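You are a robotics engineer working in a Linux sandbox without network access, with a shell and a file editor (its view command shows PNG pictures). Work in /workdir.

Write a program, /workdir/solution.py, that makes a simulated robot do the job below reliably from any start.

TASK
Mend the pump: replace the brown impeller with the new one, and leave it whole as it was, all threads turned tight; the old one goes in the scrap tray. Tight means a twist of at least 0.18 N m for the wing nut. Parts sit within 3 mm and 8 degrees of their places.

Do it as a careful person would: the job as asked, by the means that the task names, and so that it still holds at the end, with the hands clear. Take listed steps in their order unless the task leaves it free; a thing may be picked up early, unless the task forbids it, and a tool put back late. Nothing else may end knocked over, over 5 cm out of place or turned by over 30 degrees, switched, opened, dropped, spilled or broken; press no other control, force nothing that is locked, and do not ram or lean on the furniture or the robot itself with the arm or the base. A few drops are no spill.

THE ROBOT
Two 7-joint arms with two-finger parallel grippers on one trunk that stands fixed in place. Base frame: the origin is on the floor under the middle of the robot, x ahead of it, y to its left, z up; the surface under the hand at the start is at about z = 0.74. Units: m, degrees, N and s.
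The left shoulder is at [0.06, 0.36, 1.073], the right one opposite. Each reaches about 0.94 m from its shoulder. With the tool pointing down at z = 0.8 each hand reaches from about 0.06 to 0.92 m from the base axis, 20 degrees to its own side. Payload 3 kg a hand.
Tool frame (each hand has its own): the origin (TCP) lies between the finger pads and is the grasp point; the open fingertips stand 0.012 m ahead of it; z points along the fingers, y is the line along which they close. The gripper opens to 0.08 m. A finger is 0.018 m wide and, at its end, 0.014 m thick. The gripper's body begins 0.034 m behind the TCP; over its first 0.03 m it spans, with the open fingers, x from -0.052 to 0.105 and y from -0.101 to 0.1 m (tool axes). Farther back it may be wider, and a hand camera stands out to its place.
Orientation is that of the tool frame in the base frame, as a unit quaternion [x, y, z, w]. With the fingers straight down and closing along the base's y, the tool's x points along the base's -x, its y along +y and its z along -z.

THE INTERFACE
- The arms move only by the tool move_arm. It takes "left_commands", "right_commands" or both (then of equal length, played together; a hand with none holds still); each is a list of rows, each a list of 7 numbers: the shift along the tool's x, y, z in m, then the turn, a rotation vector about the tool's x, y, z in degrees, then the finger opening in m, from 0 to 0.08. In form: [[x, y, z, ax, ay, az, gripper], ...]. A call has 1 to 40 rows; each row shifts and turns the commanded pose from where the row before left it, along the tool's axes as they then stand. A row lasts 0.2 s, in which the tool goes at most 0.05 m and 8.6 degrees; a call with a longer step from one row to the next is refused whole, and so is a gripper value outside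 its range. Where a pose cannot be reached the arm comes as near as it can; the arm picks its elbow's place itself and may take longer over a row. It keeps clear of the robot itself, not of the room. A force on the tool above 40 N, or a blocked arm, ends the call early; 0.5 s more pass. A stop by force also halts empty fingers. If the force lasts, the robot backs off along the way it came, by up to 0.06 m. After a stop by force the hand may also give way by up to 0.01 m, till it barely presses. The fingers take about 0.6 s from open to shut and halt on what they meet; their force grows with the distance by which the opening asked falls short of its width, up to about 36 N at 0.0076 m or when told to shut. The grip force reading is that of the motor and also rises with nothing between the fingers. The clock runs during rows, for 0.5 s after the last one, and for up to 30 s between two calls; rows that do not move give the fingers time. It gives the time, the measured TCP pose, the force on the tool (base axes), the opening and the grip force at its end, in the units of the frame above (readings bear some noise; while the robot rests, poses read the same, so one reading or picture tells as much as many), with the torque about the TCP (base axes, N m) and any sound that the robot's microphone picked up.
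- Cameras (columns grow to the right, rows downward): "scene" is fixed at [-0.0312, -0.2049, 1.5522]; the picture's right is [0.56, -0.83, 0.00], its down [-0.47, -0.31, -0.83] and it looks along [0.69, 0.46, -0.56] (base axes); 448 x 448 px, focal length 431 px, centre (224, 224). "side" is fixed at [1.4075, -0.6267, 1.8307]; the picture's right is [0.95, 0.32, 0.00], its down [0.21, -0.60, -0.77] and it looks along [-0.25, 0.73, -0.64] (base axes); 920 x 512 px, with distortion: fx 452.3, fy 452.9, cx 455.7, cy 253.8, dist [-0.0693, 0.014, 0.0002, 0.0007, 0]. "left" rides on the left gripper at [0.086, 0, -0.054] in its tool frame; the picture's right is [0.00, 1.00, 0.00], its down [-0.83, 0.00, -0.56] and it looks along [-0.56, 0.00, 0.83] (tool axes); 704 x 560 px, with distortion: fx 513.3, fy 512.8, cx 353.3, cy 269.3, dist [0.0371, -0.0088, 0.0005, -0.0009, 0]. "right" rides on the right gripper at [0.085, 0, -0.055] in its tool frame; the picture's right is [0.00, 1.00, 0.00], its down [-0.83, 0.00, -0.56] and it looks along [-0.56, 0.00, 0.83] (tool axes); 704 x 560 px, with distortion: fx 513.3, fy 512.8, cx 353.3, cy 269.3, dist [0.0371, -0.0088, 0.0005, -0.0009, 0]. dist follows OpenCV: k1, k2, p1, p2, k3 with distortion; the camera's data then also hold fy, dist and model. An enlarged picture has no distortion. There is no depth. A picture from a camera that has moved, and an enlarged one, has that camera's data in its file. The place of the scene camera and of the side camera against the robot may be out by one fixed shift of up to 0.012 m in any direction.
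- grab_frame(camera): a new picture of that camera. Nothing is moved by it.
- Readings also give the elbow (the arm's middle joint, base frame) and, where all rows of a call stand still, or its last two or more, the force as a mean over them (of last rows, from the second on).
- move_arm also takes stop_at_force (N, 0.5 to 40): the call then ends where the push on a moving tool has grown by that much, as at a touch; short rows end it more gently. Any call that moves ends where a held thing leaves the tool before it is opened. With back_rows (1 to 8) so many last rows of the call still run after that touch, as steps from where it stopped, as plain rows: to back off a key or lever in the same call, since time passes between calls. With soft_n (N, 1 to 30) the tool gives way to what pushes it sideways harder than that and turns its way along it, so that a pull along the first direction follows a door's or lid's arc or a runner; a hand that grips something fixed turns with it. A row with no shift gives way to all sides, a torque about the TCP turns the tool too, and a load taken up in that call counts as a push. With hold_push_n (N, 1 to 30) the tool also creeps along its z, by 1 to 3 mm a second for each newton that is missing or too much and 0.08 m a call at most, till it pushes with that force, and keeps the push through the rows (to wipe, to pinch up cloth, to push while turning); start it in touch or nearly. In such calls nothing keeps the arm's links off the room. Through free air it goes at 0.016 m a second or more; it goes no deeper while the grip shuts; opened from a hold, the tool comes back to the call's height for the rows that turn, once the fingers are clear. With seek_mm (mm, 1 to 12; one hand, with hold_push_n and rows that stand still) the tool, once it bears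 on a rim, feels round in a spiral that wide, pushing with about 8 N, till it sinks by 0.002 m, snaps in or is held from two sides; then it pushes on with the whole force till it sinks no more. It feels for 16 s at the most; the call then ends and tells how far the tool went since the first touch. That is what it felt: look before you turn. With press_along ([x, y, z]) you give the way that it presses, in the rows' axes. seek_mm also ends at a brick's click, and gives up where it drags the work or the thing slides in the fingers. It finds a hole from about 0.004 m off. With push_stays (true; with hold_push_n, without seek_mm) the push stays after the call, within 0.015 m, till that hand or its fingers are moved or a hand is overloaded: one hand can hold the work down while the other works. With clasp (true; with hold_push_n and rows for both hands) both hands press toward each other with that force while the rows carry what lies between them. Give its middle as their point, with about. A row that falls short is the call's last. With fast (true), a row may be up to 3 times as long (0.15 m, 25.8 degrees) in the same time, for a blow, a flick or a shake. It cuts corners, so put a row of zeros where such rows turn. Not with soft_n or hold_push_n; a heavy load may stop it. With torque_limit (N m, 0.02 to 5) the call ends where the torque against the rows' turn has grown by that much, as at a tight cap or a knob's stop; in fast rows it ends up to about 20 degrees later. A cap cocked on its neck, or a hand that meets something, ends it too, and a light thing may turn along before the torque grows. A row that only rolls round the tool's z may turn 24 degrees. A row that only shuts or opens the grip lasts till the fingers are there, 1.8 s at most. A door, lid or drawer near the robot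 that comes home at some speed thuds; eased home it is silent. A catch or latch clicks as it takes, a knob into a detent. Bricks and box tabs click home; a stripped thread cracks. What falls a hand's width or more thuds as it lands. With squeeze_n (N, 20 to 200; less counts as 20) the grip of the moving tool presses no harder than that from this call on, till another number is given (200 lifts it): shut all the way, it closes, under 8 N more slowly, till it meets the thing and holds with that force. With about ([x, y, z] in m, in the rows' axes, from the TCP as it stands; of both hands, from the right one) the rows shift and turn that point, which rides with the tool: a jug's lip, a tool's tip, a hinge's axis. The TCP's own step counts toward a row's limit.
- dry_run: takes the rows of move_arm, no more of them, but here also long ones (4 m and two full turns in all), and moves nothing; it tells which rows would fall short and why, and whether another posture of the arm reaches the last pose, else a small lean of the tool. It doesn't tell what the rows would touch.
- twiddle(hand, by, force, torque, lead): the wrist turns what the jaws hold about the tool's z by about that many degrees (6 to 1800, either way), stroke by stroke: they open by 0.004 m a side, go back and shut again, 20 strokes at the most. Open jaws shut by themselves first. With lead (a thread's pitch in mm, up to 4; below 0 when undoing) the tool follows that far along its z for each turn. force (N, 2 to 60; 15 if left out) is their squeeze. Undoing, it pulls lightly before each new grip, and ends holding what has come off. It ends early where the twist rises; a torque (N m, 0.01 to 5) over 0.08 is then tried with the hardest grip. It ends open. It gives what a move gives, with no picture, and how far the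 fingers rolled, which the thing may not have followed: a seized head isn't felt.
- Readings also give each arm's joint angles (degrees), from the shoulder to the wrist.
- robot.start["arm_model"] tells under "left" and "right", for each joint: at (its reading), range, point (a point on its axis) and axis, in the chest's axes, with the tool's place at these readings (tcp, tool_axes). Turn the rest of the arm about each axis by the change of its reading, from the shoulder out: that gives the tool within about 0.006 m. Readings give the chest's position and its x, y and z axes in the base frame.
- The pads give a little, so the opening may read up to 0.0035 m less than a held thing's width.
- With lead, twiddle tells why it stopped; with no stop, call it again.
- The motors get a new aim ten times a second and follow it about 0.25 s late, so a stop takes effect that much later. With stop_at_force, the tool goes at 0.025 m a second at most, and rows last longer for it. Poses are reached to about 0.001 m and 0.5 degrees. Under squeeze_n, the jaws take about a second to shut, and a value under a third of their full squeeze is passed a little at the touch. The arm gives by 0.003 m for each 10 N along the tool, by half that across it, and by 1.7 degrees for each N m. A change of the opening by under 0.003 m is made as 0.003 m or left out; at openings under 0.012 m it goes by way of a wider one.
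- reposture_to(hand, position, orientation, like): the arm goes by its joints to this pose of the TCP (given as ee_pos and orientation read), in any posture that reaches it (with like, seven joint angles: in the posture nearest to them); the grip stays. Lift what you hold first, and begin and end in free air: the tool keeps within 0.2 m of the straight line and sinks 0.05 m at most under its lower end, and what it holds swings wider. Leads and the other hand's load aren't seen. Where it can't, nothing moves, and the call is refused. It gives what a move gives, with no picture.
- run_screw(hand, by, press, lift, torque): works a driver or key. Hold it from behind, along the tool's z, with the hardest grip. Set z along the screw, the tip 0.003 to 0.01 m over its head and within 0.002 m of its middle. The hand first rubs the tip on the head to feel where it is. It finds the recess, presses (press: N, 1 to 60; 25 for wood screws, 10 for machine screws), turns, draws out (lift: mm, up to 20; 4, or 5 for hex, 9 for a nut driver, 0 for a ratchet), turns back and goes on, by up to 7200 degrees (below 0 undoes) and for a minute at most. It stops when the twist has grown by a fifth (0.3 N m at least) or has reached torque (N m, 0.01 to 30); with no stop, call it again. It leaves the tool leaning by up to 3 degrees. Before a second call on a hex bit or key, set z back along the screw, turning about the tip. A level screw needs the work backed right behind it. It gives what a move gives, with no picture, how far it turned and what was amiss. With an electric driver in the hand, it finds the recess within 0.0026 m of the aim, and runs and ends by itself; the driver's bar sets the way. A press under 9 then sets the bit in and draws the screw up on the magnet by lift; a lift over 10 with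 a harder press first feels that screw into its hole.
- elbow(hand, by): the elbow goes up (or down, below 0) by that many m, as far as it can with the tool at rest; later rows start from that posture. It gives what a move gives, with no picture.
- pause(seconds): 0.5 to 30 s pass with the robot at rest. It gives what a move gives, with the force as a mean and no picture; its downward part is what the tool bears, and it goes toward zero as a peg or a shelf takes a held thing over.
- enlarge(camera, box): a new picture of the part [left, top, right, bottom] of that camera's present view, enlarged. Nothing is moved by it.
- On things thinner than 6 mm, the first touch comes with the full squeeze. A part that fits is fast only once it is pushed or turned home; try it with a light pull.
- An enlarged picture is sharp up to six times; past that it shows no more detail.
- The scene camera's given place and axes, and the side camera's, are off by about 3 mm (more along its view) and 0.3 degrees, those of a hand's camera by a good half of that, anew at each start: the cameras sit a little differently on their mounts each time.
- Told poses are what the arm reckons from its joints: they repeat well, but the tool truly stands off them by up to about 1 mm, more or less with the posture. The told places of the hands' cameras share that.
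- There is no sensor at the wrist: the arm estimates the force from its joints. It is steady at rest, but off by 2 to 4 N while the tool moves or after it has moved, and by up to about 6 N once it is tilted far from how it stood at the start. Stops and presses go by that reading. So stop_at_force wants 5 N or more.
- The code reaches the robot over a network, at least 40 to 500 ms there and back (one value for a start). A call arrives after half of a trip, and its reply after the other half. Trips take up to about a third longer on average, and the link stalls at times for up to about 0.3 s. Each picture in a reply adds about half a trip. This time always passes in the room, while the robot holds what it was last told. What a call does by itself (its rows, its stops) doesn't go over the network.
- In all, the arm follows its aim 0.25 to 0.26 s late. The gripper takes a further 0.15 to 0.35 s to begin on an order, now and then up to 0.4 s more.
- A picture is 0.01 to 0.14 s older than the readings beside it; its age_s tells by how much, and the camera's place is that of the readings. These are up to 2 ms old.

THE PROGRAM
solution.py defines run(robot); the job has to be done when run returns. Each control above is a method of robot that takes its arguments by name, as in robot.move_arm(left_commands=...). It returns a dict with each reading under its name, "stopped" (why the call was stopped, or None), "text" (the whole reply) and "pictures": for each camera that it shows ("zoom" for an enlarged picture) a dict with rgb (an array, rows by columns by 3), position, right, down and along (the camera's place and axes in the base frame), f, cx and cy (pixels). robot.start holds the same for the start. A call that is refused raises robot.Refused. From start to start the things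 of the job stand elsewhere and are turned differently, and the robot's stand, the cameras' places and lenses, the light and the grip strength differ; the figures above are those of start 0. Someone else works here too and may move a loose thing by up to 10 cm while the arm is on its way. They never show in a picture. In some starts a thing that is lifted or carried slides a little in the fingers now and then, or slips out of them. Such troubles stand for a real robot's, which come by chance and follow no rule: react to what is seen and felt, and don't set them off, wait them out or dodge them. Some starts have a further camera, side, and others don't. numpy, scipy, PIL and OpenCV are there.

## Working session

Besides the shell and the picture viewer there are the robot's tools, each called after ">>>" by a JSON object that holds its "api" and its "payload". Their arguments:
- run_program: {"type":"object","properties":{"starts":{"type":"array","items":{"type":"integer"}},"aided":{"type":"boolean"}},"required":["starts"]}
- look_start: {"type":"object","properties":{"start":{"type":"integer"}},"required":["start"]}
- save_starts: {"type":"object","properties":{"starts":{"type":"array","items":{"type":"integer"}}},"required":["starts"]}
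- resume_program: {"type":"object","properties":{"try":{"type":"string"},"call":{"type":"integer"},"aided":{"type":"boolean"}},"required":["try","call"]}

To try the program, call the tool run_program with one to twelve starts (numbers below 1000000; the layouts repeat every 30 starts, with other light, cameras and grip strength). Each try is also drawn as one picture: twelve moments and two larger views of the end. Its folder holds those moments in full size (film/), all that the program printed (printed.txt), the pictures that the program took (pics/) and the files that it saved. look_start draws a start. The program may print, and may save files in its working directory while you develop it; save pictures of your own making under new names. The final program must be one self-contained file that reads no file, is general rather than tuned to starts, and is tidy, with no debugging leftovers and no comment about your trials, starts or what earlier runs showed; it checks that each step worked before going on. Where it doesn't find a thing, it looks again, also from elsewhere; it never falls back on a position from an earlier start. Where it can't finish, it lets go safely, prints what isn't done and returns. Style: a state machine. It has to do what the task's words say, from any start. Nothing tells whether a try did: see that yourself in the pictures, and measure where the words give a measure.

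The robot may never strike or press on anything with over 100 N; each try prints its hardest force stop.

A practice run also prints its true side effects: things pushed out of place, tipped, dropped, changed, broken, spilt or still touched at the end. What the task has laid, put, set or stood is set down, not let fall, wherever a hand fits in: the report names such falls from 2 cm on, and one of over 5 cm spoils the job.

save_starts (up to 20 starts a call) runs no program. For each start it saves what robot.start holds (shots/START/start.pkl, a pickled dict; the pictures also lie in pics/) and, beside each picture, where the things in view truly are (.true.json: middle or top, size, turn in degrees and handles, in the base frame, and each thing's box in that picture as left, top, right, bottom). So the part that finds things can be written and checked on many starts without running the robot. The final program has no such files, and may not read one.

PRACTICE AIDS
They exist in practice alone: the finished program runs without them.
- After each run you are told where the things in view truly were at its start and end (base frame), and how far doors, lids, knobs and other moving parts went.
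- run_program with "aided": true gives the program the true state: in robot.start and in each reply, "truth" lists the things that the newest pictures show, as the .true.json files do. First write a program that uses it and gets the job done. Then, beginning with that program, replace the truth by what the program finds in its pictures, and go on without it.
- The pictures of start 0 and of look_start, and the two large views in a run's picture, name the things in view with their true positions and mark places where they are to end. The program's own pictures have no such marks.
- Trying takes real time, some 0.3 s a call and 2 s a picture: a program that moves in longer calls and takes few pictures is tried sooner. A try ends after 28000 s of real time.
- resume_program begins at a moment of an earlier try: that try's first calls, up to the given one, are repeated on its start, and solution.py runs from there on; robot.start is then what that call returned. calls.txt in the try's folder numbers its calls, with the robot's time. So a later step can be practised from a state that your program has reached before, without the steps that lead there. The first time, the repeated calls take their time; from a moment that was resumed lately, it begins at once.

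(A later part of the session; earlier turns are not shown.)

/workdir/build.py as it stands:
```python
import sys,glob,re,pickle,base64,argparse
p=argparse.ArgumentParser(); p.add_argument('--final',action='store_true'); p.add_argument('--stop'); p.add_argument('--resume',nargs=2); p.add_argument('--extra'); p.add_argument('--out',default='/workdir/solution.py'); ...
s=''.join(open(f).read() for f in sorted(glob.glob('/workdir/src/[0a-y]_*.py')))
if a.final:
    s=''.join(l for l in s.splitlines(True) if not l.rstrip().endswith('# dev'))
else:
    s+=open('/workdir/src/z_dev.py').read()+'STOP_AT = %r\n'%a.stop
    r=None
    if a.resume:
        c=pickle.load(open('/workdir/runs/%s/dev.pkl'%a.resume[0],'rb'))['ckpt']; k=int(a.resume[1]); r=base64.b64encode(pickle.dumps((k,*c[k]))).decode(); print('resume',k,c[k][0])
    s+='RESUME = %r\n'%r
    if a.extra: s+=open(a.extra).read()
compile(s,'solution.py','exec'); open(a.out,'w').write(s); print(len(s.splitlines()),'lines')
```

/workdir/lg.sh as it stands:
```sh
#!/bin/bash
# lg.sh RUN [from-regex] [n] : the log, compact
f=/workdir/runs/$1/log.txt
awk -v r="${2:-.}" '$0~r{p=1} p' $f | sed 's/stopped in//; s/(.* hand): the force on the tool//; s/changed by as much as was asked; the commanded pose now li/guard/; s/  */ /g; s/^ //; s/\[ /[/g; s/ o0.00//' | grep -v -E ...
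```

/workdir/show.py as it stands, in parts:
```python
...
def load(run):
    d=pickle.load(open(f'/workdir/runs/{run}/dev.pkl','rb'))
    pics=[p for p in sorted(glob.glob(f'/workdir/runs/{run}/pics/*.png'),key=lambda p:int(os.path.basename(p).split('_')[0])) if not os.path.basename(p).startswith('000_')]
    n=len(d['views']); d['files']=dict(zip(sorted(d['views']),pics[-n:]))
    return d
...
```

```bash
cd /workdir && sed -n 331,660p src/g_job.py
```

```text
        """Gives the easy-running nut about half a turn, with the fingers a little open."""
        stroke = self.straddle(nut, way, SLOT_HEIGHT)
        self.turned_by(nut, stroke)
        if not self.arm.roll(stroke + way * SLOT_PLAY).run(torque_limit=0.45):
            note('spin stopped')  # dev
            self.arm.roll(-way * SLOT_PLAY).rise(OVER_WINGS - SLOT_HEIGHT)
            self.sight_seated(nut)

    def unscrew(self, nut):
        """Runs the nut off its thread and lifts it from the stud."""
        arm = self.arm
        if self.sight_seated(nut) < THREAD_PITCH:
            self.grip_wings(nut, 1)
            self.turned_by(nut, 30)
            arm.swing(nut.pose[:3, 3], 30, pace=5).rest(1).jaws(SLOT).rest(1).run()
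        for _ in range(24):
            at_the_end = self.lift_of(nut) > THREAD_LENGTH - 0.35 * MM
            self.spin(nut, 1)
            if at_the_end:
                self.grip_wings(nut, 0)
                nut.grip = inverse(arm.pose) @ nut.pose
                if self.comes_off(nut):
                    return
                arm.jaws(SLOT).rest(1).run()
        raise Trouble(f'{nut.name} does not come off')

    def comes_off(self, nut):
        """Lifts the gripped nut off its thread if a light pull shows it free."""
        arm = self.arm
        start, rest = arm.aim, arm.pose
        for height in (0.003, 0.007):
            arm.line(raised(start, height), 0.002).rest(2).run()
            note('nut pull', round((arm.pose[2, 3] - rest[2, 3]) * 1000, 1), arm.force)  # dev
            if arm.pose[2, 3] - rest[2, 3] < height - 1.4 * MM or not nut.fits_jaws(arm.width):
                arm.line(start, 0.002).rest(1).run(stop_at_force=GUARD_FORCE)
                return False
        self.take(arm, nut)
        return True

    def start_nut(self, nut):
        """Sets the nut on its stud and gives it its first turn."""
        arm = self.arm
        self.bring(nut)
        yaw = self.side_yaw(nut, 55) + heading(nut.grip) - heading(self.bench.seat(nut))
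        if self.slip_over(nut, yaw, STUD_TOP - NUT_SEAT - THREAD_LENGTH) > 2 * MM:
            raise Trouble(f'{nut.name} does not go down to its thread')
        arm.load, nut.place = None, 'pump'
        stroke = -140 - arm.roll_of(arm.aim)
        self.turned_by(nut, stroke)
        arm.swing(carry(arm.aim, nut.grip[:3, 3] * (1, 0, 1)), stroke).rest(1).run(torque_limit=0.35)
        note('nut started', round(stroke), round(((arm.pose @ nut.grip)[2, 3] - self.bench.seat(nut)[2, 3]) * 1000, 1), arm.force, arm.torque)  # dev
        arm.jaws(SLOT).rest(1).run()

    def screw_down(self, nut):
        """Presses and turns the nut till it is seen to run on its thread, then spins it to near its seat."""
        arm = self.arm
        for _ in range(7):
            if self.sight_seated(nut) < THREAD_LENGTH - 0.7 * MM:
                break
            stroke = self.grip_wings(nut, -1)
            self.turned_by(nut, stroke)
            arm.rise(-1.2 * MM).roll(stroke, 15).rest(1).run(torque_limit=0.35)
            arm.jaws(SLOT).rest(1).run()
        else:
            raise Trouble(f'{nut.name} does not take its thread')
        for _ in range(16):
            if self.lift_of(nut) < 1.4 * THREAD_PITCH:
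                return
            self.spin(nut, -1)
        raise Trouble(f'{nut.name} does not run down its thread')

    def measure_twist(self):
        """Turns the gripped nut a little on and lets go. Returns by how much that eases the wrist's torque."""
        arm, readings = self.arm, []
        for degrees, opening in ((-3, 0), (-1.5, 0), (0, SLOT), (0, SLOT)):
            arm.roll(degrees).jaws(opening).rest().run()
            readings.append(arm.torque)
        note('twist', readings)  # dev
        return np.mean(readings[:2]) - np.mean(readings[2:])

    def tighten(self, nut):
        """Turns the nut till its twist twice measures well over tight, or is enough to turn the whole pump."""
        arm, motor, twists = self.arm, self.bench.motor, [0.0]
        for _ in range(16):
            yaw = heading(motor.pose)
            stroke = self.grip_wings(nut, -1)
            if wrap(heading(motor.pose) - yaw) < -3:
                note('pump turned', round(wrap(heading(motor.pose) - yaw), 1))  # dev
                arm.jaws(SLOT).rest(1).run()
                return
            before = arm.roll_of(arm.pose)
            arm.roll(stroke if twists[-1] < 0.8 * TIGHT else -2, pace=6).rest(1).run(torque_limit=0.2)
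            twists.append(self.measure_twist())
            self.turned_by(nut, arm.roll_of(arm.pose) - before)
            note('stroke', round(arm.roll_of(arm.pose) - before), 'twist %.2f' % twists[-1], 'yaw %.1f' % heading(inverse(motor.pose) @ nut.pose))  # dev
            if min(twists[-2:]) > 1.5 * TIGHT:
                return
        raise Trouble(f'{nut.name} does not get tight')


# ---------------------------------------------------------------- the state machine

AIMS = {
    'survey': 'find the pump, the new impeller and the scrap tray',
    'calibrate': 'measure the pump',
    'draw_pump_near': 'bring the pump within reach',
    'take_off_nuts': 'take off the wing nuts',
    'take_off_housing': 'take off the housing',
    'pull_old_impeller': 'pull off the brown impeller',
    'scrap_old_impeller': 'lay the brown impeller in the scrap tray',
    'fit_new_impeller': 'set the new impeller on the shaft',
    'press_new_impeller': 'press the new impeller home',
    'fit_housing': 'put the housing back',
    'put_on_nuts': 'put the wing nuts back and turn them tight',
    'put_pump_back': 'put the pump back in its place',
    'inspect': 'check the finished pump',
}
MOST_SETBACKS, MOST_STATES = 5, 90


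class Repair(Fitter):
    """Each state is a method that checks its own work and returns the name of the next state."""

    def __init__(self, robot):
        super().__init__(robot)
        self.errors = (Trouble, robot.Refused)
        self.tight = set(self.bench.nuts)
        self.task = 'survey'

    def work(self, state='survey'):
        for _ in range(MOST_STATES):
            if state == 'done' or self.setbacks > MOST_SETBACKS:
                break
            entered(self, state)  # dev
            self.task = state if state in AIMS else self.task
            try:
                finished, state = state, getattr(self, state)()
                self.setbacks = self.setbacks if finished == 'recover' else 0
            except self.errors as trouble:
                print(f'{state}: {trouble}')
                self.setbacks, state = self.setbacks + 1, 'recover'
        self.stand_clear()
        if state == 'done':
            print('The pump is mended.')
        else:
            tasks = list(AIMS)
            print('Not done: ' + '; '.join(AIMS[task] for task in tasks[tasks.index(self.task):]) + '.')

    def back_off(self, arm):
        """Opens an empty hand and lifts the hand clear of the work."""
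        arm.queue, arm.aim = [], arm.pose
        if arm.aim[2, 3] < self.safe_height(arm):
            if not arm.load:
                arm.jaws(min(max(arm.opening, arm.width + 0.008), 0.08)).rest(2)
            arm.line(raised(arm.aim, self.safe_height(arm) - arm.aim[2, 3]), 0.015).rest(2).run()
            arm.aim = arm.pose

    def stand_clear(self):
        """Sets down what the hands still hold and parks them."""
        for arm in self.arms:
            with suppress(*self.errors):
                self.back_off(arm)
                if arm.load:
                    self.put_aside(arm)
            with suppress(*self.errors):
                if arm.load:
                    arm.touch_down(raised(arm.aim, TABLE_Z - arm.aim[2, 3]), 0)
                    self.let_go(arm, arm.load.opening, arm.pose @ arm.load.grip)
        for arm in self.arms:
            with suppress(*self.errors):
                self.park(arm)

    # -- states

    def recover(self):
        """Empties and lifts the hands and looks for what was lost, before the task is tried again."""
        for arm in reversed(self.arms):
            self.back_off(arm)
        for arm in self.arms:
            if arm.load:
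                self.put_aside(arm)
        for part in self.bench.parts:
            if part.place == 'lost' and part.pose is not None:
                with suppress(Trouble):
                    self.find_again(part)
        return self.task

    def survey(self):
        bench, best = self.bench, {}
        wanted = (bench.motor, bench.tray, bench.new)
        for count, (_, view) in enumerate(self.search_views(None)):
            for part in wanted:
                guess = self.spot(view, part)
                if guess and guess.support > best.get(part, 0):
                    best[part] = guess.support
                    self.found(part, guess.pose)
            if count >= 1 and len(best) == len(wanted):
                self.arm = max(self.arms, key=self.spare_at_studs)
                return 'calibrate'
        raise Trouble('not found: ' + ', '.join(part.name for part in wanted if part not in best))

    def calibrate(self):
        self.calibrate_camera(self.arm, self.bench.motor, PUMP)
        self.home = self.bench.motor.pose
        return 'draw_pump_near'

    def draw_pump_near(self):
        arm, motor = self.arm, self.bench.motor
        if self.spare_at_studs(arm) < 0.02:
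            inward = np.r_[unit(arm.shoulder[:2] - motor.pose[:2, 3]), 0]
            self.carry_pump(pose(inward * (0.028 - self.spare_at_studs(arm))) @ motor.pose)
            if self.spare_at_studs(arm) < 0.015:
                raise Trouble('the pump is still too far away')
        return 'take_off_nuts'

    def take_off_nuts(self):
        if self.tight and self.spare_at_studs(self.arm) < 0.01:
            return 'draw_pump_near'
        for nut in self.bench.nuts:
            if nut.place == 'pump' or nut in self.tight:
                self.unscrew(nut)
                self.tight.discard(nut)
                self.arm.rise(0.012, 0.004).run()
                self.put_aside(self.arm)
                return 'take_off_nuts'
        return 'take_off_housing'

    def take_off_housing(self):
        arm, housing = self.arm, self.bench.housing
        if housing.place == 'pump':
            self.grasp(arm, housing)
            start, idle = arm.pose, arm.force[2]
            self.take(arm, housing)
            free = arm.rise(0.036, 0.004).rest(2).run(stop_at_force=GUARD_FORCE)
            if not free or idle - arm.force[2] > 0.75 * MOTOR_WEIGHT:
                arm.line(start, 0.004).rest(1).run()
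                self.leave_on_pump(housing)
                raise Trouble('the housing sticks')
            self.put_aside(arm)
        return 'pull_old_impeller'

    def pull_old_impeller(self):
        if self.bench.old.place == 'pump':
            self.pull_off(self.bench.old)
        return 'scrap_old_impeller'

    def scrap_old_impeller(self):
        if self.bench.old.place == 'pump':
            return 'pull_old_impeller'
        self.scrap()
        return 'fit_new_impeller'

    def fit_new_impeller(self):
        arm, new = self.arm, self.bench.new
        if new.place != 'pump':
            seats = {yaw: self.bench.seat(new) @ upright(0, 0, 0, yaw) for yaw in (0, 90, 180, 270)}
            self.bring(new, list(seats.values()))
            yaw = min(seats, key=lambda yaw: abs(arm.roll_of(seats[yaw] @ inverse(new.grip)) + arm.middle_roll))
            if self.slip_over(new, yaw, 0.009) > 0.005:
                raise Trouble('the new impeller does not go onto the shaft')
            self.leave_on_pump(new)
        return 'press_new_impeller'

    def press_new_impeller(self):
        new = self.bench.new
        if new.place != 'pump':
            return 'fit_new_impeller'
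        self.sight_seated(new)
        self.press_home(new)
        if self.sight_seated(new) > 1.5 * MM:
            raise Trouble('the new impeller is not home')
        return 'fit_housing'

    def fit_housing(self):
        housing = self.bench.housing
        if housing.place != 'pump':
            self.bring(housing, [self.bench.seat(housing)])
            if self.slip_over(housing, 0, STUD_TOP - HOUSING_SEAT) > 2.5 * MM:
                raise Trouble('the housing does not go down the studs')
            self.leave_on_pump(housing)
        if self.sight_seated(housing) > 2 * MM:
            housing.place = 'bench'
            raise Trouble('the housing does not sit on its seal')
        return 'put_on_nuts'

    def put_on_nuts(self):
        loose = [nut for nut in self.bench.nuts if nut not in self.tight]
        if not loose:
            return 'put_pump_back'
        nut = min(loose, key=lambda nut: nut.place == 'lost')
        if nut.place != 'pump':
            self.start_nut(nut)
        self.screw_down(nut)
        self.tighten(nut)
        if self.sight_seated(nut) > THREAD_PITCH:
            raise Trouble(f'{nut.name} is not down on the housing')
        self.tight.add(nut)
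        return 'put_on_nuts'

    def put_pump_back(self):
        def astray():
            away = gap(self.bench.motor.pose, self.home)
            return np.linalg.norm(away[:2]) > 0.012 or abs(away[5]) > np.radians(7)

        if astray():
            self.carry_pump(self.home)
            if astray():
                raise Trouble('the pump is not back in its place')
        return 'inspect'

    def inspect(self):
        self.scrap()
        self.sight_pump(self.look_down_on(self.arm, self.bench.motor.middle, 0.16))
        return 'done'


def run(robot):
    Repair(robot).work()
```

```bash
cd /workdir && python3 build.py --extra tmp/x6.py
```

```text
2233 lines
```

>>> {"api": "run_program", "payload": {"starts": [0,4,7,13,15,2], "aided": true}}

```text
start 0: the program ran to its end; ended at 247 s after 139 calls; force stops 0; side effects: none; picture: runs/023_start0/film.png
truly, at the start (base frame, m): drain pump motor middle [0.566, 0.159, 0.784], turned -121.0 degrees; impeller middle [0.572, 0.008, 0.762], turned 160.0 degrees; pump housing middle [0.566, 0.159, 0.832], turned -121.0 degrees; wing nut middle [0.609, 0.133, 0.817], turned -121.0 degrees; wing nut middle [0.562, 0.215, 0.817], turned -121.0 degrees; wing nut middle [0.515, 0.137, 0.817], turned -121.0 degrees; scrap tray top [0.612, -0.132, 0.754], turned -91.0 degrees; scrap tray middle [0.612, -0.132, 0.761], turned -91.0 degrees; green parts board middle [0.575, 0.159, 0.745], turned -91.0 degrees; drain pump leaflet middle [0.878, 0.205, 0.873], turned -90.0 degrees
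truly, at the end (base frame, m): drain pump motor middle [0.566, 0.159, 0.784], turned -121.0 degrees; impeller middle [0.572, 0.008, 0.762], turned 160.0 degrees; pump housing middle [0.566, 0.159, 0.832], turned -121.0 degrees; wing nut middle [0.609, 0.133, 0.817], turned -121.0 degrees; wing nut middle [0.624, 0.227, 0.756], turned -41.0 degrees; wing nut middle [0.515, 0.137, 0.817], turned -121.0 degrees; scrap tray top [0.612, -0.132, 0.754], turned -91.0 degrees

start 4: the program ran to its end; ended at 219 s after 115 calls; force stops 0; side effects: none; picture: runs/023_start4/film.png
truly, at the start (base frame, m): drain pump motor middle [0.528, 0.314, 0.784], turned -69.0 degrees; impeller middle [0.429, 0.065, 0.757], turned 49.0 degrees; pump housing middle [0.528, 0.314, 0.832], turned -69.0 degrees; wing nut middle [0.575, 0.332, 0.817], turned -69.0 degrees; wing nut middle [0.481, 0.346, 0.817], turned -69.0 degrees; wing nut middle [0.514, 0.26, 0.817], turned -69.0 degrees; scrap tray top [0.563, -0.032, 0.754], turned 1.0 degrees; scrap tray middle [0.563, -0.032, 0.761], turned 1.0 degrees; green parts board middle [0.588, 0.221, 0.745], turned -88.0 degrees
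truly, at the end (base frame, m): drain pump motor middle [0.528, 0.315, 0.784], turned -69.0 degrees; impeller middle [0.428, 0.065, 0.757], turned 49.0 degrees; pump housing middle [0.528, 0.314, 0.832], turned -69.0 degrees; wing nut middle [0.575, 0.332, 0.817], turned -69.0 degrees; wing nut middle [0.512, 0.401, 0.756], turned 22.0 degrees; wing nut middle [0.514, 0.26, 0.817], turned -69.0 degrees; scrap tray top [0.563, -0.032, 0.754], turned 1.0 degrees

start 7: the program ran to its end; ended at 204 s after 113 calls; force stops 0; side effects: none; picture: runs/023_start7/film.png
truly, at the start (base frame, m): drain pump motor middle [0.622, 0.191, 0.784], turned -93.0 degrees; impeller middle [0.715, -0.088, 0.762], turned 162.0 degrees; pump housing middle [0.621, 0.191, 0.832], turned -93.0 degrees; wing nut middle [0.672, 0.188, 0.817], turned -93.0 degrees; wing nut middle [0.592, 0.238, 0.817], turned -93.0 degrees; wing nut middle [0.586, 0.147, 0.817], turned -93.0 degrees; scrap tray top [0.736, -0.2, 0.754], turned -88.0 degrees; scrap tray middle [0.736, -0.2, 0.761], turned -88.0 degrees; green parts board middle [0.687, 0.089, 0.745], turned -88.0 degrees
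truly, at the end (base frame, m): drain pump motor middle [0.621, 0.191, 0.784], turned -93.0 degrees; impeller middle [0.727, -0.091, 0.762], turned 168.0 degrees; pump housing middle [0.621, 0.191, 0.832], turned -93.0 degrees; wing nut middle [0.671, 0.188, 0.817], turned -93.0 degrees; wing nut middle [0.709, -0.102, 0.76], turned 5.0 degrees; wing nut middle [0.586, 0.147, 0.817], turned -93.0 degrees; scrap tray top [0.736, -0.2, 0.754], turned -88.0 degrees

start 13: the program ran to its end; ended at 259 s after 150 calls; force stops 0; side effects: none; picture: runs/023_start13/film.png
truly, at the start (base frame, m): drain pump motor middle [0.793, 0.078, 0.784], turned -68.0 degrees; impeller middle [0.752, 0.318, 0.762], turned -20.0 degrees; pump housing middle [0.793, 0.077, 0.832], turned -68.0 degrees; wing nut middle [0.84, 0.096, 0.817], turned -68.0 degrees; wing nut middle [0.746, 0.108, 0.817], turned -68.0 degrees; wing nut middle [0.78, 0.023, 0.817], turned -68.0 degrees; scrap tray top [0.779, -0.091, 0.754], turned -91.0 degrees; green parts board middle [0.743, 0.2, 0.745], turned -91.0 degrees; scrap tray middle [0.779, -0.091, 0.761], turned -91.0 degrees
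truly, at the end (base frame, m): drain pump motor middle [0.751, 0.095, 0.784], turned -68.0 degrees; impeller middle [0.752, 0.318, 0.762], turned -20.0 degrees; pump housing middle [0.75, 0.095, 0.832], turned -68.0 degrees; wing nut middle [0.797, 0.114, 0.817], turned -68.0 degrees; wing nut middle [0.746, 0.163, 0.762], turned 25.0 degrees; wing nut middle [0.738, 0.041, 0.817], turned -68.0 degrees; scrap tray top [0.779, -0.09, 0.754], turned -91.0 degrees

start 15: the program ran to its end; ended at 301 s after 131 calls; force stops 0; side effects: none; picture: runs/023_start15/film.png
truly, at the start (base frame, m): drain pump motor middle [0.751, -0.089, 0.784], turned -94.0 degrees; impeller middle [0.533, -0.093, 0.759], turned 0.0 degrees; pump housing middle [0.75, -0.089, 0.832], turned -94.0 degrees; wing nut middle [0.8, -0.093, 0.817], turned -94.0 degrees; wing nut middle [0.721, -0.041, 0.817], turned -94.0 degrees; wing nut middle [0.715, -0.133, 0.817], turned -94.0 degrees; scrap tray top [0.735, -0.254, 0.754], turned -90.0 degrees; green parts board middle [0.697, 0.037, 0.745], turned -90.0 degrees; scrap tray middle [0.735, -0.254, 0.761], turned -90.0 degrees; drain pump leaflet middle [0.972, 0.022, 0.873], turned -89.0 degrees
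truly, at the end (base frame, m): drain pump motor middle [0.742, -0.091, 0.784], turned -95.0 degrees; impeller middle [0.532, -0.093, 0.759], turned 0.0 degrees; pump housing middle [0.741, -0.091, 0.832], turned -95.0 degrees; wing nut middle [0.792, -0.095, 0.817], turned -95.0 degrees; wing nut middle [0.705, -0.168, 0.756], turned 103.0 degrees; wing nut middle [0.706, -0.134, 0.817], turned -95.0 degrees; scrap tray top [0.735, -0.254, 0.754], turned -90.0 degrees

start 2: the program ran to its end; ended at 255 s after 129 calls; force stops 0; side effects: none; picture: runs/023_start2/film.png
truly, at the start (base frame, m): drain pump motor middle [0.803, 0.129, 0.784], turned -87.0 degrees; impeller middle [0.633, 0.01, 0.762], turned 178.0 degrees; pump housing middle [0.802, 0.129, 0.832], turned -87.0 degrees; wing nut middle [0.853, 0.132, 0.817], turned -87.0 degrees; wing nut middle [0.768, 0.173, 0.817], turned -87.0 degrees; wing nut middle [0.772, 0.082, 0.817], turned -87.0 degrees; scrap tray top [0.779, -0.144, 0.754], turned -90.0 degrees; scrap tray middle [0.779, -0.144, 0.761], turned -90.0 degrees; green parts board middle [0.739, 0.146, 0.745], turned -90.0 degrees
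truly, at the end (base frame, m): drain pump motor middle [0.759, 0.144, 0.784], turned -87.0 degrees; impeller middle [0.633, 0.01, 0.762], turned 178.0 degrees; pump housing middle [0.758, 0.144, 0.832], turned -87.0 degrees; wing nut middle [0.809, 0.146, 0.817], turned -87.0 degrees; wing nut middle [0.732, 0.221, 0.76], turned 33.0 degrees; wing nut middle [0.729, 0.096, 0.817], turned -87.0 degrees; scrap tray top [0.779, -0.144, 0.754], turned -90.0 degrees
```

```bash
cd /workdir; for s in 0 4 7; do echo "--- $s"; ./lg.sh 023_start$s DROPPED 50 'settle'; done
```

```text
--- 0
154 #87 DROPPED 0 (543.8 345.9 860.1) y43.7 t11.7
158 #89 spot wing nut 2 (515.7 263.9 748.9) y133.7 t0.2 s0.77 o0.54 n119 v24
167 #95 spot wing nut 2 (516.5 264.3 748.8) y133.5 t0.2 s0.83 o0.89 n136 v27
167 #95 spot wing nut 2 (516.3 263.5 748.4) y133.1 t0.2 s0.74 o0.86 n119 v27
167 #95 spot wing nut 2 (515.4 263.9 748.5) y133.7 t0.3 s0.82 o0.88 n133 v27
167 #95 size up wing nut 2 (516.1 264.0 749.7) y133.2 t0.2 s0.77 n373 v27
167 #95 FOUND (516.1 264.0 749.7) y133.2 t0.0 ([([0.516, 0.264, 0.76], 134.0, 0)], array([0.5161, 0.264 , 0.76 ]))
171 #97 refit wing nut 2 (516.0 263.6 749.5) y133.6 t0.3 s0.79 o0.77 n121 v28
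173 #99 refit wing nut 2 (516.0 263.9 750.0) y133.7 t0.4 s0.83 o0.73 n255 v29
173 #99 refit wing nut 2 (516.1 264.0 750.0) y133.9 t0.3 s0.93 o0.73 n142 v29
181 #105 grasp wing nut 2 0.0025 [-2.9 1.5 0.8]
183 #107 load wing nut 2 (-0.1 0.1 -24.6) y179.6 t0.6 s0.88 n68 v30
183 #107 grip moved [-0. 0.13 -0.18] [0.3 0.8 -0.3]
183 #107 BROUGHT True
188 #109 SOUND heard: thud
188 #109 DROPPED 1 (580.2 247.1 860.9) y123.8 t12.2
190 #111 spot wing nut 2 (633.7 233.3 751.6) y-25.1 t96.2 s0.78 o0.77 n143 v31
200 #117 spot wing nut 2 (632.2 237.3 752.6) y-34.6 t100.0 s0.67 o0.86 n127 v34
200 #117 spot wing nut 2 (631.6 233.7 754.4) y-24.1 t96.7 s0.78 o0.80 n126 v34
200 #117 spot wing nut 2 (629.5 235.1 754.3) y-25.6 t96.6 s0.65 o0.83 n102 v34
200 #117 size up wing nut 2 (630.9 235.1 756.8) y-25.0 t96.5 s0.65 n326 v34
200 #117 FOUND (630.9 235.1 756.8) y-25.0 t96.5 ([([0.624, 0.227, 0.756], -41.0, 97)], array([0.6243, 0.2272, 0.7557]))
211 #123 spot wing nut 2 (632.2 237.2 752.4) y-32.4 t99.1 s0.68 o0.89 n128 v37
211 #123 spot wing nut 2 (631.4 233.8 754.4) y-24.5 t96.6 s0.77 o0.80 n124 v37
211 #123 spot wing nut 2 (630.0 234.9 755.5) y-28.2 t97.6 s0.72 o0.84 n114 v37
211 #123 size up wing nut 2 (630.7 235.0 756.9) y-25.6 t96.9 s0.68 n340 v37
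211 #123 TROUBLE neither hand can get at the wing nut 2
224 #130 spot wing nut 2 (631.9 236.6 753.1) y-34.7 t99.8 s0.67 o0.87 n121 v40
224 #130 spot wing nut 2 (631.2 234.0 754.8) y-25.4 t96.7 s0.78 o0.81 n130 v40
224 #130 spot wing nut 2 (630.3 235.1 755.6) y-26.3 t97.2 s0.68 o0.86 n107 v40
224 #130 size up wing nut 2 (630.7 235.0 756.5) y-26.1 t96.8 s0.68 n345 v40
224 #130 TROUBLE neither hand can get at the wing nut 2
236 #136 spot wing nut 2 (632.4 237.7 751.5) y-33.7 t98.8 s0.68 o0.86 n123 v43
236 #136 spot wing nut 2 (631.5 233.4 753.6) y-23.6 t96.5 s0.77 o0.81 n125 v43
236 #136 spot wing nut 2 (630.1 234.7 755.0) y-29.2 t97.6 s0.67 o0.84 n107 v43
236 #136 size up wing nut 2 (630.7 234.9 756.6) y-26.2 t97.0 s0.67 n340 v43
236 #136 TROUBLE neither hand can get at the wing nut 2
240 #137 BROUGHT False
--- 4
161 #87 DROPPED 0 (492.2 495.3 860.3) y33.7 t12.3
165 #89 spot wing nut 2 (512.5 408.9 751.3) y5.4 t96.6 s0.63 o0.63 n95 v24
174 #95 spot wing nut 2 (509.2 412.7 753.8) y8.3 t97.0 s0.71 o0.82 n131 v27
174 #95 spot wing nut 2 (509.5 410.2 754.8) y9.0 t97.5 s0.75 o0.79 n117 v27
174 #95 spot wing nut 2 (505.4 409.3 750.3) y4.2 t97.3 s0.70 o0.85 n120 v27
174 #95 size up wing nut 2 (508.8 410.8 756.5) y8.4 t97.2 s0.67 n344 v27
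174 #95 FOUND (508.8 410.8 756.5) y8.4 t97.2 ([([0.512, 0.401, 0.756], 22.0, 97)], array([0.5123, 0.4013, 0.7553]))
186 #101 spot wing nut 2 (509.1 412.0 754.4) y8.1 t97.3 s0.70 o0.83 n129 v30
186 #101 spot wing nut 2 (509.2 410.4 755.4) y9.1 t97.5 s0.76 o0.78 n119 v30
186 #101 spot wing nut 2 (506.1 409.4 751.0) y4.6 t98.1 s0.73 o0.84 n123 v30
186 #101 size up wing nut 2 (508.8 410.8 756.4) y8.1 t97.2 s0.71 n364 v30
186 #101 TROUBLE neither hand can get at the wing nut 2
198 #107 spot wing nut 2 (509.2 412.4 753.8) y7.1 t96.4 s0.68 o0.82 n125 v33
198 #107 spot wing nut 2 (509.5 410.2 755.1) y8.9 t97.4 s0.76 o0.78 n120 v33
198 #107 spot wing nut 2 (505.8 409.4 751.0) y4.1 t98.3 s0.74 o0.84 n125 v33
198 #107 size up wing nut 2 (508.8 410.8 756.6) y7.5 t97.3 s0.71 n361 v33
198 #107 TROUBLE neither hand can get at the wing nut 2
213 #114 spot wing nut 2 (509.0 411.7 755.0) y8.5 t97.4 s0.72 o0.82 n133 v36
213 #114 spot wing nut 2 (509.2 410.5 755.3) y9.1 t97.4 s0.76 o0.78 n120 v36
213 #114 spot wing nut 2 (505.9 409.7 751.1) y5.0 t97.7 s0.73 o0.85 n123 v36
213 #114 size up wing nut 2 (508.7 410.9 756.4) y8.2 t97.2 s0.72 n368 v36
213 #114 TROUBLE neither hand can get at the wing nut 2
213 #114 BROUGHT False
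--- 7
150 #84 DROPPED 0 (635.3 -4.1 860.1) y43.0 t12.0
153 #86 spot wing nut 2 (707.5 -102.8 749.7) y5.1 t0.2 s0.75 o0.37 n104 v24
159 #89 short left [-0.0022 -0.0001 0.0004 -0.0031 0.0026 -0.0063] (704.1 -82.5 895.4) y-80.5 t0.0
163 #93 spot wing nut 2 (708.1 -102.9 749.6) y5.2 t0.2 s0.83 o0.50 n110 v27
163 #93 spot wing nut 2 (708.2 -103.3 749.4) y5.6 t0.1 s0.89 o0.54 n104 v27
163 #93 spot wing nut 2 (708.0 -102.6 749.6) y4.8 t0.5 s0.81 o0.53 n100 v27
163 #93 size up wing nut 2 (708.1 -102.9 750.0) y5.0 t0.3 s0.80 n302 v27
163 #93 FOUND (708.1 -102.9 750.0) y5.0 t0.0 ([([0.709, -0.102, 0.76], 5.0, 0)], array([0.7081, -0.1029, 0.7603]))
174 #99 spot wing nut 2 (708.5 -103.0 749.5) y5.2 t0.3 s0.82 o0.49 n105 v30
174 #99 spot wing nut 2 (708.5 -103.1 749.6) y5.4 t0.2 s0.87 o0.54 n101 v30
174 #99 spot wing nut 2 (707.9 -102.8 749.5) y4.9 t0.2 s0.81 o0.53 n101 v30
174 #99 size up wing nut 2 (708.2 -103.0 750.0) y5.0 t0.6 s0.78 n288 v30
174 #99 TROUBLE neither hand can get at the wing nut 2
184 #105 spot wing nut 2 (708.2 -102.7 749.5) y5.1 t0.1 s0.83 o0.50 n109 v33
184 #105 spot wing nut 2 (708.4 -103.2 749.6) y5.6 t0.3 s0.88 o0.55 n102 v33
184 #105 spot wing nut 2 (707.7 -102.7 749.6) y5.0 t0.4 s0.82 o0.55 n105 v33
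184 #105 size up wing nut 2 (708.0 -102.9 750.3) y5.1 t0.4 s0.78 n295 v33
184 #105 TROUBLE neither hand can get at the wing nut 2
197 #112 spot wing nut 2 (708.3 -103.1 749.5) y5.1 t0.3 s0.83 o0.50 n108 v36
197 #112 spot wing nut 2 (708.1 -103.1 749.6) y5.4 t0.1 s0.87 o0.55 n102 v36
197 #112 spot wing nut 2 (708.1 -102.5 749.5) y4.8 t0.3 s0.81 o0.53 n100 v36
197 #112 size up wing nut 2 (708.1 -102.9 749.8) y4.8 t0.6 s0.71 n265 v36
197 #112 TROUBLE neither hand can get at the wing nut 2
197 #112 BROUGHT False
```

```bash
cd /workdir && for s in 13 15 2; do echo "--- $s"; ./lg.sh 023_start$s DROPPED 50 'settle'; done
```

```text
--- 13
194 #111 DROPPED 0 (673.3 265.6 860.3) y-143.0 t11.9
198 #113 spot wing nut 2 none v33
201 #115 spot wing nut 2 none v34
205 #117 spot wing nut 2 none v35
210 #119 spot wing nut 2 none v36
215 #121 spot wing nut 2 none v37
218 #123 spot wing nut 2 none v38
220 #125 spot wing nut 2 none v39
223 #127 spot wing nut 2 none v40
226 #129 spot wing nut 2 none v41
228 #131 spot wing nut 2 none v42
231 #133 spot wing nut 2 none v43
235 #134 short left [0.0017 0.0011 -0.0003 0.002 -0.002 -0.006 ] (360.0 467.9 1080.0) y0.0 t0.0
239 #137 spot wing nut 2 none v44
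242 #139 spot wing nut 2 none v45
244 #141 spot wing nut 2 none v46
247 #143 spot wing nut 2 none v47
250 #145 spot wing nut 2 none v48
253 #147 spot wing nut 2 none v49
256 #149 spot wing nut 2 none v50
256 #149 FAILED the wing nut 2 is nowhere to be seen ([([0.746, 0.163, 0.762], 25.0, 97)], array([0.672 , 0.2673, 0.8704]))
--- 15
229 #102 DROPPED 0 (610.5 -224.3 860.7) y178.8 t12.1
233 #104 spot wing nut 2 (695.3 -167.5 753.2) y118.0 t93.1 s0.69 o0.44 n102 v26
246 #110 spot wing nut 2 (693.0 -170.1 754.0) y115.1 t94.2 s0.66 o0.56 n103 v29
246 #110 spot wing nut 2 (694.6 -169.6 755.7) y122.1 t93.0 s0.80 o0.52 n124 v29
246 #110 spot wing nut 2 (694.3 -170.3 755.3) y112.2 t101.6 s0.46 o0.46 n55 v29
246 #110 size up wing nut 2 (694.5 -170.0 756.3) y120.9 t93.7 s0.63 n305 v29
246 #110 FOUND (694.5 -170.0 756.3) y120.9 t93.7 ([([0.705, -0.168, 0.756], 103.0, 93)], array([0.7044, -0.1673, 0.7556]))
260 #116 spot wing nut 2 (694.1 -170.2 755.7) y113.3 t95.6 s0.67 o0.56 n104 v32
260 #116 spot wing nut 2 (694.7 -169.7 755.7) y122.3 t92.9 s0.80 o0.53 n125 v32
260 #116 spot wing nut 2 (692.1 -166.3 761.0) y110.2 t98.6 s0.42 o0.44 n65 v32
260 #116 size up wing nut 2 (694.6 -170.1 756.1) y120.9 t93.5 s0.63 n308 v32
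260 #116 TROUBLE neither hand can get at the wing nut 2
274 #122 spot wing nut 2 (693.0 -169.9 753.9) y116.3 t94.0 s0.67 o0.56 n104 v35
274 #122 spot wing nut 2 (694.7 -169.4 755.4) y122.5 t92.9 s0.80 o0.52 n125 v35
274 #122 spot wing nut 2 (694.3 -169.9 757.1) y118.3 t98.7 s0.54 o0.48 n60 v35
274 #122 size up wing nut 2 (694.6 -170.0 756.4) y120.7 t93.6 s0.64 n312 v35
274 #122 TROUBLE neither hand can get at the wing nut 2
288 #128 spot wing nut 2 (694.0 -170.2 755.5) y112.6 t94.5 s0.66 o0.57 n103 v38
288 #128 spot wing nut 2 (694.9 -169.6 755.3) y122.4 t92.9 s0.79 o0.52 n123 v38
288 #128 spot wing nut 2 (694.9 -168.0 755.0) y100.4 t100.1 s0.52 o0.46 n52 v38
288 #128 size up wing nut 2 (694.5 -170.2 756.3) y120.7 t93.4 s0.66 n321 v38
288 #128 TROUBLE neither hand can get at the wing nut 2
293 #129 BROUGHT False
--- 2
191 #99 DROPPED 0 (653.9 306.0 860.1) y40.1 t12.0
195 #101 spot wing nut 2 (742.4 209.2 756.5) y-134.1 t125.3 s0.76 o0.31 n81 v26
205 #107 spot wing nut 2 (739.0 219.1 754.3) y-143.2 t110.3 s0.43 o0.32 n40 v29
205 #107 spot wing nut 2 (735.6 215.4 767.8) y-138.8 t125.2 s0.75 o0.32 n104 v29
205 #107 spot wing nut 2 (726.7 213.1 751.7) y-142.0 t120.1 s0.57 o0.48 n67 v29
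205 #107 size up wing nut 2 (736.1 214.4 766.2) y-123.3 t130.2 s0.76 n309 v29
205 #107 FOUND (736.1 214.4 766.2) y-123.3 t130.2 ([([0.732, 0.221, 0.76], 33.0, 130)], array([0.7308, 0.2202, 0.7596]))
217 #113 spot wing nut 2 (737.4 214.9 759.9) y-144.1 t119.7 s0.44 o0.43 n47 v32
217 #113 spot wing nut 2 (737.3 212.1 761.6) y-140.8 t108.3 s0.66 o0.32 n117 v32
217 #113 spot wing nut 2 (736.4 213.5 765.6) y-138.5 t114.3 s0.54 o0.41 n84 v32
217 #113 size up wing nut 2 (736.2 214.3 766.2) y-123.6 t130.1 s0.75 n317 v32
217 #113 TROUBLE neither hand can get at the wing nut 2
232 #120 spot wing nut 2 (737.9 216.9 757.5) y-143.0 t117.9 s0.46 o0.43 n49 v35
232 #120 spot wing nut 2 (736.3 214.5 764.4) y-133.4 t117.5 s0.61 o0.36 n97 v35
232 #120 spot wing nut 2 (722.9 212.0 744.5) y-147.7 t112.1 s0.49 o0.47 n55 v35
232 #120 size up wing nut 2 (736.0 214.4 766.5) y-124.8 t130.0 s0.79 n334 v35
232 #120 TROUBLE neither hand can get at the wing nut 2
244 #126 spot wing nut 2 (740.0 220.5 752.6) y-119.4 t103.3 s0.41 o0.42 n45 v38
244 #126 spot wing nut 2 (736.0 215.1 765.6) y-133.9 t118.0 s0.60 o0.34 n101 v38
244 #126 spot wing nut 2 (736.0 213.4 765.3) y-139.0 t115.0 s0.53 o0.43 n84 v38
244 #126 size up wing nut 2 (736.1 214.3 766.1) y-123.2 t129.8 s0.76 n320 v38
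244 #126 TROUBLE neither hand can get at the wing nut 2
248 #127 BROUGHT False
```

```bash
cd /workdir && cat show.py && ls shots/0 runs/023_start0 && python3 -c "
import json;d=json.load(open('shots/0/pics/000_side.true.json')) if __import__('os').path.exists('shots/0/pics/000_side.true.json') else None;print(d)" | cut -c1-2500; ls shots/0/pics
```

```text
"""python3 show.py RUN COLS WIDTH v1 v2 ... : pictures of a run with the fits drawn in -> tmp/m.png (v may be 12:x0,y0,x1,y1)"""
import sys,glob,pickle,cv2,numpy as np,os
def load(run):
    d=pickle.load(open(f'/workdir/runs/{run}/dev.pkl','rb'))
    pics=[p for p in sorted(glob.glob(f'/workdir/runs/{run}/pics/*.png'),key=lambda p:int(os.path.basename(p).split('_')[0])) if not os.path.basename(p).startswith('000_')]
    n=len(d['views']); d['files']=dict(zip(sorted(d['views']),pics[-n:]))
    return d
if __name__=='__main__':
    run,cols,W=sys.argv[1],int(sys.argv[2]),int(sys.argv[3]); d=load(run); ims=[]
    for a in sys.argv[4:]:
        if '/' in a: run,a=a.split('/'); d=load(run)
        raw=a.endswith('r'); a=a.rstrip('r')
        v,_,crop=a.partition(':'); v=int(v); im=cv2.imread(d['files'][v])
        x0,y0,x1,y1=map(int,crop.split(',')) if crop else (0,0,im.shape[1],im.shape[0])
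        k=W/(x1-x0); im=cv2.resize(im[y0:y1,x0:x1],(W,int(round((y1-y0)*k))),interpolation=cv2.INTER_AREA if k<1 else cv2.INTER_CUBIC)
        for j,(n,tag,px) in enumerate([f for f in d['fits'] or [] if f[0]==v and not raw]):
            for p in (px+0.5-(x0,y0))*k-0.5: cv2.circle(im,(int(round(p[0])),int(round(p[1]))),0 if W<450 else 1,[(0,0,255),(255,0,255),(255,255,0),(255,0,0)][j%4],-1)
        cv2.putText(im,f'{run[-7:]} v{v}',(3,14),0,0.45,(0,255,255),1); ims.append(im)
    H=max(i.shape[0] for i in ims); ims=[np.pad(i,((0,H-i.shape[0]),(0,0),(0,0))) for i in ims]
    while len(ims)%cols: ims.append(ims[0]*0)
    cv2.imwrite('/workdir/tmp/m.png',np.vstack([np.hstack(ims[i:i+cols]) for i in range(0,len(ims),cols)]))
runs/023_start0:
calls.txt
dev.pkl
film
film.png
log.txt
pics
printed.txt
solution.py

shots/0:
pics
start.pkl
{'time_s': 0.0, 'things': [{'name': 'drain pump motor', 'centre': [0.566, 0.159, 0.784], 'size': [0.15, 0.118, 0.069], 'yaw': -121.0, 'tilt': 0, 'foot_top_z': [0.75, 0.819], 'box': [262, 283, 319, 330]}, {'name': 'impeller', 'centre': [0.572, 0.008, 0.762], 'size': [0.042, 0.042, 0.025], 'yaw': 160.0, 'tilt': 0, 'foot_top_z': [0.75, 0.775], 'box': [258, 338, 270, 350]}, {'name': 'pump housing', 'centre': [0.566, 0.159, 0.832], 'size': [0.112, 0.121, 0.061], 'yaw': -121.0, 'tilt': 0, 'foot_top_z': [0.802, 0.863], 'box': [267, 281, 302, 311]}, {'name': 'wing nut', 'centre': [0.609, 0.133, 0.817], 'size': [0.029, 0.014, 0.021], 'yaw': -121.0, 'tilt': 0, 'foot_top_z': [0.807, 0.828], 'box': [289, 301, 297, 308]}, {'name': 'wing nut', 'centre': [0.562, 0.215, 0.817], 'size': [0.029, 0.014, 0.021], 'yaw': -121.0, 'tilt': 0, 'foot_top_z': [0.807, 0.828], 'box': [291, 280, 300, 288]}, {'name': 'wing nut', 'centre': [0.515, 0.137, 0.817], 'size': [0.029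, 0.014, 0.021], 'yaw': -121.0, 'tilt': 0, 'foot_top_z': [0.807, 0.828], 'box': [264, 293, 273, 301]}, {'name': 'scrap tray', 'top': [0.612, -0.132, 0.754], 'size': [0.1, 0.1], 'yaw': -91.0}, {'name': 'scrap tray', 'centre': [0.612, -0.132, 0.761], 'size': [0.11, 0.11, 0.022], 'yaw': -91.0, 'tilt': 0, 'foot_top_z': [0.75, 0.772], 'box': [216, 362, 272, 407]}, {'name': 'green parts board', 'centre': [0.575, 0.159, 0.745], 'size': [0.78, 0.3, 0.01], 'yaw': -91.0, 'tilt': 0, 'foot_top_z': [0.74, 0.75], 'box': [168, 235, 388, 433]}, {'name': 'drain pump leaflet', 'centre': [0.878, 0.205, 0.873], 'size': [0.42, 0.193, 0.265], 'yaw': -90.0, 'tilt': 0, 'foot_top_z': [0.74, 1.005], 'box': [322, 225, 422, 383]}]}
000_left.json
000_left.png
000_left.true.json
000_right.json
000_right.png
000_right.true.json
000_scene.json
000_scene.png
000_scene.true.json
000_side.json
000_side.png
000_side.true.json
```

```bash
cd /workdir && python3 show.py 023_start0 3 600 34 33 32 && cp tmp/m.png tmp/m0.png && python3 show.py 023_start4 3 600 25 26 27 && cp tmp/m.png tmp/m1.png && python3 show.py 023_start13 3 600 33 34 35 && python3 -c "
import cv2,numpy as np
a=[cv2.imread('tmp/%s.png'%n) for n in ('m0','m1','m')]
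cv2.imwrite('tmp/m.png',np.vstack(a))"
```

```text
(no output)
```

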